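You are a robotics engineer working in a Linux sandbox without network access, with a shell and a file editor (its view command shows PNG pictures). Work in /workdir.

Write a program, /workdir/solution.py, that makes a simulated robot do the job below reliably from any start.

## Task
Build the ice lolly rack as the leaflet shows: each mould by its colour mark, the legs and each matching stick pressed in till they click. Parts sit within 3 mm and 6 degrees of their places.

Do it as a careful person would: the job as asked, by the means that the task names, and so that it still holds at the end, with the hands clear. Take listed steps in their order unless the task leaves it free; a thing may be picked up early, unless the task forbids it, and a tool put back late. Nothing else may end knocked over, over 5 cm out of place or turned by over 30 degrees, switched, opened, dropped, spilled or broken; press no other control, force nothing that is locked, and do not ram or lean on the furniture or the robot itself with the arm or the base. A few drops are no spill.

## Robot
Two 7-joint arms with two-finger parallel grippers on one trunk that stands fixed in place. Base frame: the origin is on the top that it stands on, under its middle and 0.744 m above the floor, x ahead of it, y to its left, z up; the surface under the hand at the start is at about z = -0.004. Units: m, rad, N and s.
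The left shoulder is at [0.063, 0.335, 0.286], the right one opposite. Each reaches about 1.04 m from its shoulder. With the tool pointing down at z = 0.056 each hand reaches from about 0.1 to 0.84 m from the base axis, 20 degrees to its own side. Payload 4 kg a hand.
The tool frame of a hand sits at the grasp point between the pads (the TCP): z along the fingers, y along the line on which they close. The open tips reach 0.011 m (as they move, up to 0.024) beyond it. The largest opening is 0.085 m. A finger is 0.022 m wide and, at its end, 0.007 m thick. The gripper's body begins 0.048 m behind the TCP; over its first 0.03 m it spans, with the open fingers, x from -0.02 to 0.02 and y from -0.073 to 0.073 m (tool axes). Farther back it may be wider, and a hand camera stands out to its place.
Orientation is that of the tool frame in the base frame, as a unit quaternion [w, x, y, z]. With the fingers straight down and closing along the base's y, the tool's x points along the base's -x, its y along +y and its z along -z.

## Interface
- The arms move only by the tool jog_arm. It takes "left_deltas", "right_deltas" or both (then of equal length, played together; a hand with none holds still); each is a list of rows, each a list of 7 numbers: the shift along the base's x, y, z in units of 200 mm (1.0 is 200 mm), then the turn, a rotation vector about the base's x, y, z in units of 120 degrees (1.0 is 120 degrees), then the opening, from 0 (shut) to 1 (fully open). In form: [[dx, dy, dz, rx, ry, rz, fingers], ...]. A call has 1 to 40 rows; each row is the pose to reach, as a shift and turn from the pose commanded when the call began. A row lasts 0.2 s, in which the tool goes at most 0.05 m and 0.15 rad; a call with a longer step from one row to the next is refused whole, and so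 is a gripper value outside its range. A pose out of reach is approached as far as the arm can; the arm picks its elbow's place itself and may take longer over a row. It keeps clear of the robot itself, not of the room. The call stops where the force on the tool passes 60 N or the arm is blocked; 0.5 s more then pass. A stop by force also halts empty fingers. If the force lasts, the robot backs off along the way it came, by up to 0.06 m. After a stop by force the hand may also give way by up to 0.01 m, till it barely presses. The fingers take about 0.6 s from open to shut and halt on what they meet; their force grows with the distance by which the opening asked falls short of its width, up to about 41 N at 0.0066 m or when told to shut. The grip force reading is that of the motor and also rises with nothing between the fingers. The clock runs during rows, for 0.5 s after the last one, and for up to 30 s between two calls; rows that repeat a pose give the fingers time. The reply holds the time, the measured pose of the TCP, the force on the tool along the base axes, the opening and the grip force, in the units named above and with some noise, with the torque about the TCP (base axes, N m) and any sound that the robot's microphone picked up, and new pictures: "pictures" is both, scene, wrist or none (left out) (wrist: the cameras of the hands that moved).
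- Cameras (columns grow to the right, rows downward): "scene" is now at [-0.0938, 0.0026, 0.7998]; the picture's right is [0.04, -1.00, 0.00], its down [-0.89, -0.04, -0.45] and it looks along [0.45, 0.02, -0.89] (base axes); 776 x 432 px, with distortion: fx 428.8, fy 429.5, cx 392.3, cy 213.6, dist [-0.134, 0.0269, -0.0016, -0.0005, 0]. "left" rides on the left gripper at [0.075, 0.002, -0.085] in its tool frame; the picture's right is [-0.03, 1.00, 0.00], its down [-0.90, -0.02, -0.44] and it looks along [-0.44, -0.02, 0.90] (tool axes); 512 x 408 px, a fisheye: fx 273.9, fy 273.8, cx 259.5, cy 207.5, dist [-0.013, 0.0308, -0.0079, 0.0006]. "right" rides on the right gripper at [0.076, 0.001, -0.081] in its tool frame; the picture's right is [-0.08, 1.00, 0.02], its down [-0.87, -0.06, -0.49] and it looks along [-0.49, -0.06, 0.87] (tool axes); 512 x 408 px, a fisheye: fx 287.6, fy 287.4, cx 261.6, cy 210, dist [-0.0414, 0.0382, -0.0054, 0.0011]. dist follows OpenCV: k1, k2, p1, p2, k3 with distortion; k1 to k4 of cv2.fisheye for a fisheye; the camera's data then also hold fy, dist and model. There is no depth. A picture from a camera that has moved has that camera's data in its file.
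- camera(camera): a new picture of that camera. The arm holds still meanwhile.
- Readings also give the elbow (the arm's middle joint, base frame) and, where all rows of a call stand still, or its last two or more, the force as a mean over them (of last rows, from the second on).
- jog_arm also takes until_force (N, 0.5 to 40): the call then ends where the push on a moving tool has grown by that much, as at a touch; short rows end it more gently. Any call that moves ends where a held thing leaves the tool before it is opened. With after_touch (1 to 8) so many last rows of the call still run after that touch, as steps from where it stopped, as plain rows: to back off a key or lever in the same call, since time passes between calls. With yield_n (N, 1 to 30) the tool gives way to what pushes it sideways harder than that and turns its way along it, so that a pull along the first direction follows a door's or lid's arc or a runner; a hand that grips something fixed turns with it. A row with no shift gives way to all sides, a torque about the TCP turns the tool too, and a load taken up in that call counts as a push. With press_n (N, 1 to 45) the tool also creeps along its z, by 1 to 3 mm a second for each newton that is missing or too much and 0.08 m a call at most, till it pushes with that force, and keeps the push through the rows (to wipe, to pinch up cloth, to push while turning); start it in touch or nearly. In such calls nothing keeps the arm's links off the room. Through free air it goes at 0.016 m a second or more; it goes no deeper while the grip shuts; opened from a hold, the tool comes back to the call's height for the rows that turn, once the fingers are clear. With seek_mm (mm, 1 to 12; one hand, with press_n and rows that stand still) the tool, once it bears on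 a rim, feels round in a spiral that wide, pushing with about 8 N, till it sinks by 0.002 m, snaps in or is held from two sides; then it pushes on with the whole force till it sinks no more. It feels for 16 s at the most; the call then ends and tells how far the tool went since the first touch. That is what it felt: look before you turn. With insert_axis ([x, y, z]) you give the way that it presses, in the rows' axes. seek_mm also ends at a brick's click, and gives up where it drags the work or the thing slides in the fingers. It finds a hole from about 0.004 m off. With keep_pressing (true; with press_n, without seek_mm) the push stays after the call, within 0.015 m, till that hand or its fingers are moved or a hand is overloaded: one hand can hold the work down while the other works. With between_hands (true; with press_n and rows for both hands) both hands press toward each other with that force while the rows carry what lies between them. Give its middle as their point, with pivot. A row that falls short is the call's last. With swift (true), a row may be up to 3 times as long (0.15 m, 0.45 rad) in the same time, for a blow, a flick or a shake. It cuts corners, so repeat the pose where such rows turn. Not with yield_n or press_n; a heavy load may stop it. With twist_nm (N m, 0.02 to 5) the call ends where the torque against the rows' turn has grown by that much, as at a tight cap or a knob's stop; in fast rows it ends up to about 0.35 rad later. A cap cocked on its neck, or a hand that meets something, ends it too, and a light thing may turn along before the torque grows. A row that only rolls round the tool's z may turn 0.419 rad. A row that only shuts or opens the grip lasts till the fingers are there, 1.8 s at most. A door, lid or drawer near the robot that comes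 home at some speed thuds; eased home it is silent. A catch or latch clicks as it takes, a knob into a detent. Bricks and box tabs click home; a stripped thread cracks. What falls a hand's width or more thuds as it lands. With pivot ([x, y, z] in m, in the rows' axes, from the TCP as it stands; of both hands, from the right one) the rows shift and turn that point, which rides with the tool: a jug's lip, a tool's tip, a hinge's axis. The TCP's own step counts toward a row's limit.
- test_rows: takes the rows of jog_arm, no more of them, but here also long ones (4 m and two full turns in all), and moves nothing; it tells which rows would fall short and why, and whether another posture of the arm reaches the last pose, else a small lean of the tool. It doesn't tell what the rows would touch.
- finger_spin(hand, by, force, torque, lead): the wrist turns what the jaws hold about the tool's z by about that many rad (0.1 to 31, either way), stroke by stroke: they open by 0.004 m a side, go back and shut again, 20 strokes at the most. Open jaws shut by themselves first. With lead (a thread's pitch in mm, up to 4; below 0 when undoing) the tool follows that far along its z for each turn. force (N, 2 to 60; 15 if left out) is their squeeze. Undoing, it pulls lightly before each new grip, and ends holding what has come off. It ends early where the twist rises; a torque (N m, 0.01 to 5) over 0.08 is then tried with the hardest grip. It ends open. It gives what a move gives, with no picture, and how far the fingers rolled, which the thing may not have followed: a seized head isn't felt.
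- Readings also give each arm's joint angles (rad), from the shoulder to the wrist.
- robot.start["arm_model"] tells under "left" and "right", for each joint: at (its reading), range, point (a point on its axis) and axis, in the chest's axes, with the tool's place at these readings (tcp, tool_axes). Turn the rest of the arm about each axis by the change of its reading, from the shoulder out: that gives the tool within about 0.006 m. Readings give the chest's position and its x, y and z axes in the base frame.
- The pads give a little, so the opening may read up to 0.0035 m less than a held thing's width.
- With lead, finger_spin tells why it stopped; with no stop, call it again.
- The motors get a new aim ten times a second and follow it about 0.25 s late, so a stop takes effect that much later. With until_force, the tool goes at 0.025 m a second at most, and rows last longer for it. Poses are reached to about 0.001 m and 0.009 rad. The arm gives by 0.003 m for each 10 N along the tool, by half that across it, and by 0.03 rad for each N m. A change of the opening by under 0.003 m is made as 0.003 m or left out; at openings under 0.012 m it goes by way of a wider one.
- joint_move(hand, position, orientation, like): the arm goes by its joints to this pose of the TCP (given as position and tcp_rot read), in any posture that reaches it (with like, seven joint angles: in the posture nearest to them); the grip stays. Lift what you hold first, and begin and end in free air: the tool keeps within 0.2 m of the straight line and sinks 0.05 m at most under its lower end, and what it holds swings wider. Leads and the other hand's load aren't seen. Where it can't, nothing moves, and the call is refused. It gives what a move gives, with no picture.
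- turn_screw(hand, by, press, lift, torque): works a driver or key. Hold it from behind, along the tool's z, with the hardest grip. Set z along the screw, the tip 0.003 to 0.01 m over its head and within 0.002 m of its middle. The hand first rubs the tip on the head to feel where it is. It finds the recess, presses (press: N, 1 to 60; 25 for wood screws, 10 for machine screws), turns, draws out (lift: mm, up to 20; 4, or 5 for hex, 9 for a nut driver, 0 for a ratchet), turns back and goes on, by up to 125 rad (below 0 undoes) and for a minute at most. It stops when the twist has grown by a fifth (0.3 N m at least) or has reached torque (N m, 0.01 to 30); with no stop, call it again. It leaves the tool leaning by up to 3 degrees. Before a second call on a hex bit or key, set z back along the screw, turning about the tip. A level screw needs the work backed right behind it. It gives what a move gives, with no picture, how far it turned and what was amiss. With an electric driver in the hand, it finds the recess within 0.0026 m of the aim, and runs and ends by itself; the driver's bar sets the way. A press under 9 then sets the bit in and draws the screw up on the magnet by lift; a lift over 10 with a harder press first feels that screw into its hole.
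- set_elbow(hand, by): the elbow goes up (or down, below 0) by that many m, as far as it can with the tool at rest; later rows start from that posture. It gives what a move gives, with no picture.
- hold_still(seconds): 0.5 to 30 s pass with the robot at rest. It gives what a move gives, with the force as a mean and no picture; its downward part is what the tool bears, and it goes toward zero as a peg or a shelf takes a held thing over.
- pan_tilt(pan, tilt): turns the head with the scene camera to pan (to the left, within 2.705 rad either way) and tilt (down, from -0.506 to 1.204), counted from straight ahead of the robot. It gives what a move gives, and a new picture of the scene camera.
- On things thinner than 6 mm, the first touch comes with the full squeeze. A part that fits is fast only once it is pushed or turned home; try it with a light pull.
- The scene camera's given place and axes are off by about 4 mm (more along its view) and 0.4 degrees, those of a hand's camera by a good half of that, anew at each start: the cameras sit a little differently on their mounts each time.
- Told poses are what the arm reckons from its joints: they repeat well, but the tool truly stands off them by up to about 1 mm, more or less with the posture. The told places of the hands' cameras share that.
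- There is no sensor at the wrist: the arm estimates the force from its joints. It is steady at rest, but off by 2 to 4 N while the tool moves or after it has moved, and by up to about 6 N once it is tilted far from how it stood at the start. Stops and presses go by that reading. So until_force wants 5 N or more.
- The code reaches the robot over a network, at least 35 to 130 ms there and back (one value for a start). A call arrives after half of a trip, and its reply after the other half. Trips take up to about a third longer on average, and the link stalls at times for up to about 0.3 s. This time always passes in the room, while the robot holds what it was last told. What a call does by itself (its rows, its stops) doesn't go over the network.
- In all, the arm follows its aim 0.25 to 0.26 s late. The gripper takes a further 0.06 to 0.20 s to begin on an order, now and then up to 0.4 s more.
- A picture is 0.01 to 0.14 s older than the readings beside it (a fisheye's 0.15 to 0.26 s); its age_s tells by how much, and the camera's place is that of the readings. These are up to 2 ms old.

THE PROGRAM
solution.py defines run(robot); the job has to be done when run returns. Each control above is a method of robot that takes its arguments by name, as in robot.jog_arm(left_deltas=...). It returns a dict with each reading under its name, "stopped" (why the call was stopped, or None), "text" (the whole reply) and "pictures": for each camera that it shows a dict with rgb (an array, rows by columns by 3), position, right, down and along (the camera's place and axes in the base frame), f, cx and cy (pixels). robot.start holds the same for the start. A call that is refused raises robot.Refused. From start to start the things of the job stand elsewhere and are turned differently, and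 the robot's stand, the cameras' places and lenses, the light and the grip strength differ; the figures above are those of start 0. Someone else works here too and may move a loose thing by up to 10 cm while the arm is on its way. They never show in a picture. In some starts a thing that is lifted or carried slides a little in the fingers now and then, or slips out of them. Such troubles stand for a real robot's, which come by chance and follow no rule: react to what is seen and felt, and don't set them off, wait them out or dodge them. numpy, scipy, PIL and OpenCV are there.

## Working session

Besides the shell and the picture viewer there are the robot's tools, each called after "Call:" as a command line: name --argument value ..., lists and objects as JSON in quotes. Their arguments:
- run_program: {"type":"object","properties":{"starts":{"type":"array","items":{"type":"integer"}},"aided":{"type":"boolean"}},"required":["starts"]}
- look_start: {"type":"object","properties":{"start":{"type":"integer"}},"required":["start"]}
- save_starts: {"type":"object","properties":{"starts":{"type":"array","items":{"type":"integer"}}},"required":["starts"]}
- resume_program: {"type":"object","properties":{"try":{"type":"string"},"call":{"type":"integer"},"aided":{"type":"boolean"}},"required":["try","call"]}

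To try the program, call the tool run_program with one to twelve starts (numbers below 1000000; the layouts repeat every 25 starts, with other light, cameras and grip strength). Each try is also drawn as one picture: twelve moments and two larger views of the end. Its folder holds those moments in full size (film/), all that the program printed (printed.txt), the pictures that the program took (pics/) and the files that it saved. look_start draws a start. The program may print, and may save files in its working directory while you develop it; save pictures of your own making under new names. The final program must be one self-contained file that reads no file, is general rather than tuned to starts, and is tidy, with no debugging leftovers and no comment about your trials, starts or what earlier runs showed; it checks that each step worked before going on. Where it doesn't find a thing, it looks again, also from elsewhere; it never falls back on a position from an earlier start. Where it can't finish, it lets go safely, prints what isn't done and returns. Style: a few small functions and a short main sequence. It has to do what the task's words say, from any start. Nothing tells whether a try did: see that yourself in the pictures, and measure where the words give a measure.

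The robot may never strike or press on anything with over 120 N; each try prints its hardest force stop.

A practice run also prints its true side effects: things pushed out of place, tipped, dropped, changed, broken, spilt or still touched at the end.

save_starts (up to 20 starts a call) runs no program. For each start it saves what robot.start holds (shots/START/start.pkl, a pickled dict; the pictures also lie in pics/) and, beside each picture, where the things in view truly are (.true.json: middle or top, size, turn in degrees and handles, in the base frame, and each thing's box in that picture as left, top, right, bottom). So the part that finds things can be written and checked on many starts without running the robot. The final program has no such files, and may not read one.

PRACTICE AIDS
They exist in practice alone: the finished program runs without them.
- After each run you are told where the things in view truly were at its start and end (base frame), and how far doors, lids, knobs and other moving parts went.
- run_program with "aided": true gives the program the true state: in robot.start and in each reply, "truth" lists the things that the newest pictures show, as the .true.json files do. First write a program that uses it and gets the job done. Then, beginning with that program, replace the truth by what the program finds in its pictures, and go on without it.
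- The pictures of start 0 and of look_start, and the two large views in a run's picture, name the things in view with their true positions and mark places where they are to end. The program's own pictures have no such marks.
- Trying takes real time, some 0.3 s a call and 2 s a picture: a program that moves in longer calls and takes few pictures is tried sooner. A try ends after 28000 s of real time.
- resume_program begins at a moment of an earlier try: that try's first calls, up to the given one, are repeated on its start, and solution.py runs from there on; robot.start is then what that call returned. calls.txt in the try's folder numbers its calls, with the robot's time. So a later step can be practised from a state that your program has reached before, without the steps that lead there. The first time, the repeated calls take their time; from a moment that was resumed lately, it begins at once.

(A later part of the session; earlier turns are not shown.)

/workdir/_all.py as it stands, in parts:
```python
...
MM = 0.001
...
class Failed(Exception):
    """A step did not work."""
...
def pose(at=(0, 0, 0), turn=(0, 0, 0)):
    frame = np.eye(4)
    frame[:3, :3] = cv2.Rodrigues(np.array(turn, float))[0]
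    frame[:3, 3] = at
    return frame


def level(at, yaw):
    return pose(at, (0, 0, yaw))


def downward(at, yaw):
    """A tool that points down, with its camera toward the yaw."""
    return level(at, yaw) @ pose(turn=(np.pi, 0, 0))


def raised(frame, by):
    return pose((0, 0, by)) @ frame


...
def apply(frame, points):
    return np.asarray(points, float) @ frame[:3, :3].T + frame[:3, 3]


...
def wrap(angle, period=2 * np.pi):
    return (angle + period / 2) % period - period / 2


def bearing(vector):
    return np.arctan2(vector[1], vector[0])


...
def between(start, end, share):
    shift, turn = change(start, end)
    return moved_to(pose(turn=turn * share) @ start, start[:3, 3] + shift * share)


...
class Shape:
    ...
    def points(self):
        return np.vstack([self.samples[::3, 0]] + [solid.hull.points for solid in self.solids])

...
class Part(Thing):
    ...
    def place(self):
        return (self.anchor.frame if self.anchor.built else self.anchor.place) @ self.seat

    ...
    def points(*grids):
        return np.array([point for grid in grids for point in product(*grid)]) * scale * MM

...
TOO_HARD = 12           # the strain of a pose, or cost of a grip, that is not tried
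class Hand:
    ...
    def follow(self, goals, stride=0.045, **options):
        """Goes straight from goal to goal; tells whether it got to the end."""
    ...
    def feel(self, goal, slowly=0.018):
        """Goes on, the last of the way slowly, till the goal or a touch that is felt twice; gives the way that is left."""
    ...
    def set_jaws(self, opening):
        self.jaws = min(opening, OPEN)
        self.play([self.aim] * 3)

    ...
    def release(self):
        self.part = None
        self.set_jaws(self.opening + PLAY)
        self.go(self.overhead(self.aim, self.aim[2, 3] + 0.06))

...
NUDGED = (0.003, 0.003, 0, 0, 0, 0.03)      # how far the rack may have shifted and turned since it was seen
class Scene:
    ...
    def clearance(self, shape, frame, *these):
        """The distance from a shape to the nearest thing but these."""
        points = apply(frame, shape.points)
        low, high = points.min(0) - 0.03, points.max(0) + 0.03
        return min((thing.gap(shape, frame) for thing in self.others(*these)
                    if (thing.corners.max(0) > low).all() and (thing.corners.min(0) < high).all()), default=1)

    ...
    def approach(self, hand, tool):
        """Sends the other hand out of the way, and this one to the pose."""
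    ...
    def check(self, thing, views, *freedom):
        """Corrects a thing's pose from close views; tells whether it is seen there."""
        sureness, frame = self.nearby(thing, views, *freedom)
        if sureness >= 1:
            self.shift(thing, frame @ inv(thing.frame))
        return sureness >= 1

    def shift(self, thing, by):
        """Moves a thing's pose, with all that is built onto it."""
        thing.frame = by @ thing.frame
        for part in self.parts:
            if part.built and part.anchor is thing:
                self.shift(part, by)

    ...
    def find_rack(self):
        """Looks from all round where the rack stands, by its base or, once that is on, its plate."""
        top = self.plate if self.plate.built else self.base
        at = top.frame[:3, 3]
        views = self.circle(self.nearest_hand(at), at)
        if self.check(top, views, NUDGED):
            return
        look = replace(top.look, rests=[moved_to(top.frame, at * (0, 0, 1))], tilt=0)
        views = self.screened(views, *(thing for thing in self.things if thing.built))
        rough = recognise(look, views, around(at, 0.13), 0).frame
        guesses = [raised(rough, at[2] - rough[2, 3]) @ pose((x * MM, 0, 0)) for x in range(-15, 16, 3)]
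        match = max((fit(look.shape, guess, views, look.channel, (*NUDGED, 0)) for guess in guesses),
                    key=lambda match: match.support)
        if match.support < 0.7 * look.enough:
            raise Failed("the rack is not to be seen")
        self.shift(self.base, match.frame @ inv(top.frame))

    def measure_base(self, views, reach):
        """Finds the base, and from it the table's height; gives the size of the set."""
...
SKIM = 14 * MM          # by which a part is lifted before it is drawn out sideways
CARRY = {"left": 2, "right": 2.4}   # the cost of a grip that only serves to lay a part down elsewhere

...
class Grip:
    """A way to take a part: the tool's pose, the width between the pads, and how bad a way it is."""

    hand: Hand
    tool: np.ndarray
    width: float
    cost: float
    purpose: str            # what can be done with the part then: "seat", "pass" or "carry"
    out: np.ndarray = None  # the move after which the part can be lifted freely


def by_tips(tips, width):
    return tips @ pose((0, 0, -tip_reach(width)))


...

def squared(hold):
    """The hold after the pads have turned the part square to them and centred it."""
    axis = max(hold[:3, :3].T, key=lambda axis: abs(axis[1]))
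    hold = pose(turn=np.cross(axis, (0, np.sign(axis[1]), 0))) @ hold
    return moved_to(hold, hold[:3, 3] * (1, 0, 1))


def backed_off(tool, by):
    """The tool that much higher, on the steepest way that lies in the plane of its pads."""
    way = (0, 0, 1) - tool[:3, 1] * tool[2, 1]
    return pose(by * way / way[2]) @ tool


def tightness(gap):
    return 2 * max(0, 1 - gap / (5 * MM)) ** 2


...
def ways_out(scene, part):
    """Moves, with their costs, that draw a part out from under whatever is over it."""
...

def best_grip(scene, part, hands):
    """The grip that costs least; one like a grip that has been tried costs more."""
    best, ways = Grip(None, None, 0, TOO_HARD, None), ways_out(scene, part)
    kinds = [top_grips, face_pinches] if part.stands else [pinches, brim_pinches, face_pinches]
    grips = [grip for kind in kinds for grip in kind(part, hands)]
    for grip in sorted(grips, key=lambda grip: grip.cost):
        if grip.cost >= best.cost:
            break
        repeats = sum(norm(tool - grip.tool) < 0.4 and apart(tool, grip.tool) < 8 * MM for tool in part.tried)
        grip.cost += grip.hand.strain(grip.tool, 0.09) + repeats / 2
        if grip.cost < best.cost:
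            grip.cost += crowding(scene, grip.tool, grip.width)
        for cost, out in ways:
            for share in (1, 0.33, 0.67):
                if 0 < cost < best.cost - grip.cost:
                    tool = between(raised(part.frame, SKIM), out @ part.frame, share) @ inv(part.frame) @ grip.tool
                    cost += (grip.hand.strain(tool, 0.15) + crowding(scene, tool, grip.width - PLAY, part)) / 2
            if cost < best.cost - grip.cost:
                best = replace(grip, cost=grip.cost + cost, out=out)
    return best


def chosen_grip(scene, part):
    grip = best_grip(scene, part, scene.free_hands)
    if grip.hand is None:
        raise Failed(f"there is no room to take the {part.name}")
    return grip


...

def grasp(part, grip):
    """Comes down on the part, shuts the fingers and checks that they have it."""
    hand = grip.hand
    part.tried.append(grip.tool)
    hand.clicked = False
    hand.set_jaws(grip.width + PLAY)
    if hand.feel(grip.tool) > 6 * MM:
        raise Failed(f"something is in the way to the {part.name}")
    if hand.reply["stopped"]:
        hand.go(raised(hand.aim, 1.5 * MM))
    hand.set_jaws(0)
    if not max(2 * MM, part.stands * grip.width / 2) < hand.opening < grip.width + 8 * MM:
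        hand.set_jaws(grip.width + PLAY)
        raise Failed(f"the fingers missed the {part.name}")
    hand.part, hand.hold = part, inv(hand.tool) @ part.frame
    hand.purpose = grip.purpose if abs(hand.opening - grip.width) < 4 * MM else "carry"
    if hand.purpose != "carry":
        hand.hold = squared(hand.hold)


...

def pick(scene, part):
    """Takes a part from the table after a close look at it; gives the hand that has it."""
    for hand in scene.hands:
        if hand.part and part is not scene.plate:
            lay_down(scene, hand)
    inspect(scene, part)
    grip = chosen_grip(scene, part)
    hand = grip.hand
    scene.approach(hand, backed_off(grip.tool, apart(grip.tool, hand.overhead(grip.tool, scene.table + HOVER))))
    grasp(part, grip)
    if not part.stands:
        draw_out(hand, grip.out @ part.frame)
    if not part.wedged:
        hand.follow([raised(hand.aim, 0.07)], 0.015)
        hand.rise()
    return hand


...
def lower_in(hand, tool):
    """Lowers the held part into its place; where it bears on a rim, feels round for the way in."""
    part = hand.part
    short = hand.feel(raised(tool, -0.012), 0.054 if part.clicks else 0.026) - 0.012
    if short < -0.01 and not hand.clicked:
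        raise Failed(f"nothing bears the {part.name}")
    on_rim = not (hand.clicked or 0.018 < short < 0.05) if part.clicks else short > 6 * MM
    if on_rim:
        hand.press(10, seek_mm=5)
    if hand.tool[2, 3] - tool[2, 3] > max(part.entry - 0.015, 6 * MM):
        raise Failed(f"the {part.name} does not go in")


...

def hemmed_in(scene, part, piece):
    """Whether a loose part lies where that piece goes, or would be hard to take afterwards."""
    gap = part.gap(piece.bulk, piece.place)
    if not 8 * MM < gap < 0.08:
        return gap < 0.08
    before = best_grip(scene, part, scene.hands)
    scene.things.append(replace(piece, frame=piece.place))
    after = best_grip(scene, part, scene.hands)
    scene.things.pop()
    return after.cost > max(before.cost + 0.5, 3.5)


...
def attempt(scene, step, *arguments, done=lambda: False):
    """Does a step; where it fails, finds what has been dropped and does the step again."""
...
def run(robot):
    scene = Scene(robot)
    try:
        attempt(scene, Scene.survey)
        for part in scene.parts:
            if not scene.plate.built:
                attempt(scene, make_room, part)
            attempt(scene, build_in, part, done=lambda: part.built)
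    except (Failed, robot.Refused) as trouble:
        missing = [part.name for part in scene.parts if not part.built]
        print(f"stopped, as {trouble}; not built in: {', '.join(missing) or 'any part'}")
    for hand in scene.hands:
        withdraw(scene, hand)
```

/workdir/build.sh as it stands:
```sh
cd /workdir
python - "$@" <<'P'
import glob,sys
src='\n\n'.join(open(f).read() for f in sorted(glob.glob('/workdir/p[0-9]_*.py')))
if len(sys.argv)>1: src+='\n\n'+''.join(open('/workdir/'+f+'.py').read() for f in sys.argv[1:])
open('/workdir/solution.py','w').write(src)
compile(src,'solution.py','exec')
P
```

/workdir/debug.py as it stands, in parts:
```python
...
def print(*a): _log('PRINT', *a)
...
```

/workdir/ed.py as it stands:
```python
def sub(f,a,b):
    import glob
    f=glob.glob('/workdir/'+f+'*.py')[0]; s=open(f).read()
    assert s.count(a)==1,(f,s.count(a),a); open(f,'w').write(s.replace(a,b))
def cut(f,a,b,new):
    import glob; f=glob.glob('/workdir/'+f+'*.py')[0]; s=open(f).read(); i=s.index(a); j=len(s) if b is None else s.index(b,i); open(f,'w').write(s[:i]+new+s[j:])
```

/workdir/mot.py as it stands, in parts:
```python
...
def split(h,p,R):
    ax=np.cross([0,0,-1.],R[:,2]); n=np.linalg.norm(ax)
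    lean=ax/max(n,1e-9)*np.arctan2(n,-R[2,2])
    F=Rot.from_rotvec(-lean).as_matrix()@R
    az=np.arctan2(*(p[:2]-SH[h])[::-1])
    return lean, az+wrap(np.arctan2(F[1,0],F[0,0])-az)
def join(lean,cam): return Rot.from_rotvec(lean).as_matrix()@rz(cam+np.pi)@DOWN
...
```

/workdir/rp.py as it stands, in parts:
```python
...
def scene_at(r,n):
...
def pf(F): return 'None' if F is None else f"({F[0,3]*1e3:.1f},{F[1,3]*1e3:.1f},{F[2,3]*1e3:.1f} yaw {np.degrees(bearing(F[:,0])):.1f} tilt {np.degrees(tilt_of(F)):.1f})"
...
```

```bash
cd /workdir && cat > e23.py <<'E'
from ed import sub, cut
sub('p6','''what can be done with the part then: "seat", "pass" or "carry"''','''what can be done with the part then: "seat", "pass", "carry" or "drag"''')
sub('p6','''def squared(hold):''','''def presses(part, hands, cost):
    """Ways to bring the shut fingers just over a lying part, to drag it."""
    offsets = part.bulk.points[::len(part.bulk.points) // 8] - part.centre
    turns = list(product(np.arange(8) * np.pi / 4, (0, -0.4, 0.4)))
    for hand, offset, share, height, (yaw, pitch) in product(hands, offsets, (0.1, 0.6), (0.01, 0.02), turns):
        tips = raised(downward(apply(part.frame, part.centre + share * offset), yaw), height) @ pose(turn=(0, pitch, 0))
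        yield Grip(hand, by_tips(tips, 0), 0, cost + share + abs(pitch) + 20 * height, "drag")


def squared(hold):''')
cut('p6','def best_grip(scene, part, hands):','    for grip in sorted(grips','''def cheapest(scene, part, grips, ways):
    """The grip, with a way out, that costs least; one like a grip that has been tried costs more."""
    best = Grip(None, None, 0, TOO_HARD, None)
''')
cut('p6','def chosen_grip(scene, part):',None,'''def best_grip(scene, part, hands):
    kinds = [top_grips, face_pinches] if part.stands else [pinches, brim_pinches, face_pinches]
    return cheapest(scene, part, [grip for kind in kinds for grip in kind(part, hands)], ways_out(scene, part))


def best_drag(scene, part, hands):
    """The best way to drag a lying part to where it is easier to take."""
    frame, ways = part.frame, []
    for heading, far in product(np.arange(8) * np.pi / 4, (0.03, 0.06)):
        part.frame = pose((far * np.cos(heading), far * np.sin(heading), 0)) @ frame
        gap = min(scene.clearance(part.bulk, raised(between(frame, part.frame, share), 5 * MM), part) for share in (0.5, 1))
        ways.append((best_grip(scene, part, hands).cost + tightness(gap) + 20 * far, part.frame @ inv(frame)))
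    part.frame, (cost, out) = frame, min(ways, key=lambda way: way[0])
    return cheapest(scene, part, presses(part, hands, DRAG + cost / 2), [(0.01, out)])


def chosen_grip(scene, part):
    grip = best_grip(scene, part, scene.free_hands)
    if grip.cost > DRAG and not part.stands:
        grip = min(grip, best_drag(scene, part, scene.free_hands), key=lambda grip: grip.cost)
    if grip.hand is None:
        raise Failed(f"there is no room to take the {part.name}")
    return grip
''')
sub('p6','''CARRY = {''','''DRAG = 5                # the cost of dragging a part first
CARRY = {''')
sub('p7','''def pick(scene, part):''','''def drag(part, grip):
    """Presses on the part with shut fingers and pulls it along."""
    hand = grip.hand
    part.tried.append(grip.tool)
    hand.set_jaws(0)
    hand.feel(raised(grip.tool, -0.02), 0.03)
    hand.follow([grip.out @ hand.aim], 3 * MM, press_n=6, insert_axis=[0, 0, -1])
    part.frame = grip.out @ part.frame


def pick(scene, part):''')
sub('p7','''    grasp(part, grip)
    if not part.stands:''','''    if grip.purpose == "drag":
        drag(part, grip)
        raise Failed(f"the {part.name} had to be dragged into the open")
    grasp(part, grip)
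    if not part.stands:''')
sub('p7','0.018 < short < 0.05','0.01 < short < 0.05')
sub('p7','''def hemmed_in(''','''def skew_of(stick):
    """By how much a stick, and its mould with it, is turned against the hole in the plate."""
    return wrap(bearing(stick.frame[:, 0]) - bearing(stick.anchor.place[:, 0]), np.pi)


def square_up(scene):
    """Looks over the finished rack, and turns back a mould that has turned in its hole."""
    views = scene.find_rack()
    for stick in scene.sticks:
        scene.check(stick, views, (0.002, 0.002, 0, 0, 0, 0.15))
    stick = max(scene.sticks, key=lambda stick: abs(skew_of(stick)))
    if abs(skew_of(stick)) > 0.06:
        grip, back = chosen_grip(scene, stick), level((0, 0, 0), np.clip(-skew_of(stick), -0.08, 0.08))
        scene.approach(grip.hand, backed_off(grip.tool, 0.06))
        grasp(stick, grip)
        grip.hand.follow([stick.frame @ back @ inv(grip.hand.hold)])
        grip.hand.release()
        raise Failed(f"the {stick.anchor.name} had turned in its hole")


def hemmed_in(''')
sub('p7','''done=lambda: part.built)
''','''done=lambda: part.built)
        attempt(scene, square_up)
''')
sub('p7','''        missing = [part.name for part in scene.parts if not part.built]
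        print(f"stopped, as {trouble}; not built in: {', '.join(missing) or 'any part'}")''','''        missing = [part.name for part in scene.parts if not part.built] if scene.parts else ["all parts"]
        print(f"stopped, as {trouble}; still to be built in: {', '.join(missing) or 'nothing'}")''')
sub('p5','''once that is on, its plate."""''','''once that is on, its plate; gives the views."""''')
sub('p5','''        if self.check(top, views, NUDGED):
            return
''','''        if self.check(top, views, NUDGED):
            return views
''')
sub('p5','''        self.shift(self.base, match.frame @ inv(top.frame))
''','''        self.shift(self.base, match.frame @ inv(top.frame))
        return views
''')
E
python e23.py; grep -l "no room" runs/0{28,30,31,32,34}*/log.txt | while read f; do echo $f $(grep -B400 -m1 "no room" $f | grep " view " | tail -1) $(grep -m1 "no room" $f); done
cat > t58.py <<'E'
from rp import *
for a in sys.argv[1:]:
    r,n,name=a.split(':'); sc=scene_at(r,int(n)); name=name.replace('_',' ')
    part=[p for p in sc.parts if p.name==name and not p.built][0]
    t=time.time(); g=best_grip(sc,part,sc.hands); print(a,pf(part.frame),'grip',g.cost,g.purpose)
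    g=best_drag(sc,part,sc.hands); print('  drag',round(g.cost,2),g.hand and (g.hand.name,pf(g.tool),g.out[:3,3]*1e3),f'{time.time()-t:.1f}s')
    if g.hand: part.frame=g.out@part.frame; g=best_grip(sc,part,sc.hands); print('  then',g.cost,g.purpose,g.width)
E
python t58.py 034_start812:44:leg
```

```text
runs/028_start300/log.txt [239 512] view 39 right (320.2,-368.6,210.4 yaw 96.3 tilt 179.8) [239 512] PRINT there is no room to take the leg; trying again
runs/028_start323/log.txt [206 415] view 32 left (301.5,316.4,209.8 yaw 94.8 tilt 180.0) [206 415] PRINT there is no room to take the leg; trying again
runs/030_start508/log.txt [244 494] view 42 right (264.2,-124.2,212.2 yaw 136.3 tilt 179.8) [244 494] PRINT there is no room to take the leg; trying again
runs/030_start513/log.txt [271 556] view 45 right (286.9,-418.2,213.4 yaw 83.7 tilt 179.7) [271 556] PRINT there is no room to take the leg; trying again
runs/030_start523/log.txt [216 442] view 44 right (284.6,-261.7,208.6 yaw 118.4 tilt 179.7) [216 442] PRINT there is no room to take the leg; trying again
runs/031_start619/log.txt [767 1621] view 111 right (294.5,-73.8,206.7 yaw 128.9 tilt 179.9) [767 1621] PRINT there is no room to take the teal stick; trying again
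runs/031_start623/log.txt [681 1417] view 96 right (344.8,-249.0,207.9 yaw 87.6 tilt 179.8) [681 1417] PRINT there is no room to take the yellow mould; trying again
runs/034_start812/log.txt [300 626] view 43 right (204.0,-141.6,209.0 yaw 156.0 tilt 179.9) [320 669] PRINT there is no room to take the leg; trying again
034_start812:44:leg (314.1,493.8,18.9 yaw 79.6 tilt 88.4) grip 12 None
  drag 7.78 ('left', '(272.6,505.3,60.4 yaw 45.0 tilt 180.0)', array([-30.,   0.,  -0.])) 26.9s
  then 3.901820872841242 carry 0.017272851479583684
```

```bash
cd /workdir && sed -i 's/hand.feel(raised(grip.tool, -0.02), 0.03)/hand.feel(raised(grip.tool, -0.028), 0.03)/' p7_job.py && python t58.py 031_start619:112:teal_stick 030_start508:43:leg 030_start513:46:leg 028_start323:33:leg 2>&1 | tail -12; cat res.sh res.py; grep -n "view 30 \|view 31 " runs/034_start812/log.txt; sed -n 233,245p runs/034_start812/calls.txt
```

```text
031_start619:112:teal_stick (553.2,277.1,19.8 yaw 27.3 tilt 103.1) grip 12 None
  drag 9.98 ('left', '(546.4,261.0,66.6 yaw 0.0 tilt 157.1)', array([  0., -60.,  -0.])) 101.7s
  then 4.972667106658878 carry 0.008540564942223975
030_start508:43:leg (456.2,271.1,39.1 yaw 92.7 tilt 90.0) grip 4.320221629672566 carry
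  drag 8.9 ('right', '(385.4,269.6,107.5 yaw 90.0 tilt 157.1)', array([-60.,   0.,   0.])) 22.4s
  then 2.7972741334619715 carry 0.00628341592740692
030_start513:46:leg (405.2,-200.0,4.4 yaw 131.7 tilt 91.2) grip 4.705702185045427 carry
  drag 7.35 ('right', '(379.2,-229.3,39.7 yaw 0.0 tilt 180.0)', array([-21.2132, -21.2132,  -0.    ])) 10.7s
  then 3.0880477133502438 pass 0.07703762959865712
028_start323:33:leg (363.9,321.1,8.1 yaw -86.0 tilt 102.2) grip 12 None
  drag 12 None 31.2s
cd /workdir; echo "{\"run\":\"$1\",\"view\":$2}" > res.json; sh build.sh debug res; python -c "
import pickle;print('call',pickle.load(open('runs/$1/v%03d.pkl'%$2,'rb'))['call'])"
# ======== resume wrapper: state from the view taken at the resumed call
import glob as _glob, json as _json
def _survey(sc):
    spec = _json.load(open('/workdir/res.json'))
    st = _pk.load(open(f"/workdir/runs/{spec['run']}/v{spec['view']:03d}.pkl", 'rb'))['state']
    sc.table, sc.middle = st['table'], st['middle']; size = _D['size'] = st['size']
    sc.base = make_base(size); sc.base.frame = st['things'][0][1]
    sc.stand, plate = make_stand(size), make_plate(size, sc.base)
    sc.legs = [make_leg(size, sc.base, k) for k in st['sockets']]; sc.moulds = [make_mould(size, plate, c) for c in HUES]
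    sc.plate, sc.site = plate, make_site(size, sc.base)
    sc.sticks = [make_stick(size, m, c) for m, c in zip(sc.moulds, HUES)]
    sc.things = [sc.base, make_leaflet(), sc.stand] + sc.parts
    for t, (name, F, inr) in zip(sc.things, st['things']):
        t.frame = F
        t.built = inr
    sc.room = level(sc.things[1].frame[:3, 3], bearing(sc.things[1].frame[:, 0]))
    sc.bare, sc.spots = _pk.load(open(f"/workdir/runs/{spec['run']}/ground.pkl", 'rb'))
    for h in sc.hands:
        H = st['hands'][h.name]; h.camera_error, h.hold, h.jaws, h.purpose = H['error'], H['hold'], H['grip'], H.get('purpose', 'seat')
        h.part = None if H['part'] is None else sc.things[H['part']]
Scene.survey = _survey
142:[235 495]   view 30 left (187.5,539.2,209.3 yaw 162.4 tilt 179.7)
153:[243 522]   view 31 left (330.7,436.9,209.4 yaw -74.6 tilt 179.9)
233 492.5 s jog_arm
234 493.9 s jog_arm
235 494.6 s jog_arm
236 495.7 s hold_still
237 501.4 s hold_still
238 510.7 s jog_arm
239 513.7 s jog_arm
240 516.6 s jog_arm
241 519.4 s jog_arm
242 520.9 s jog_arm
243 521.7 s jog_arm
244 523.1 s jog_arm
245 525.4 s jog_arm
```

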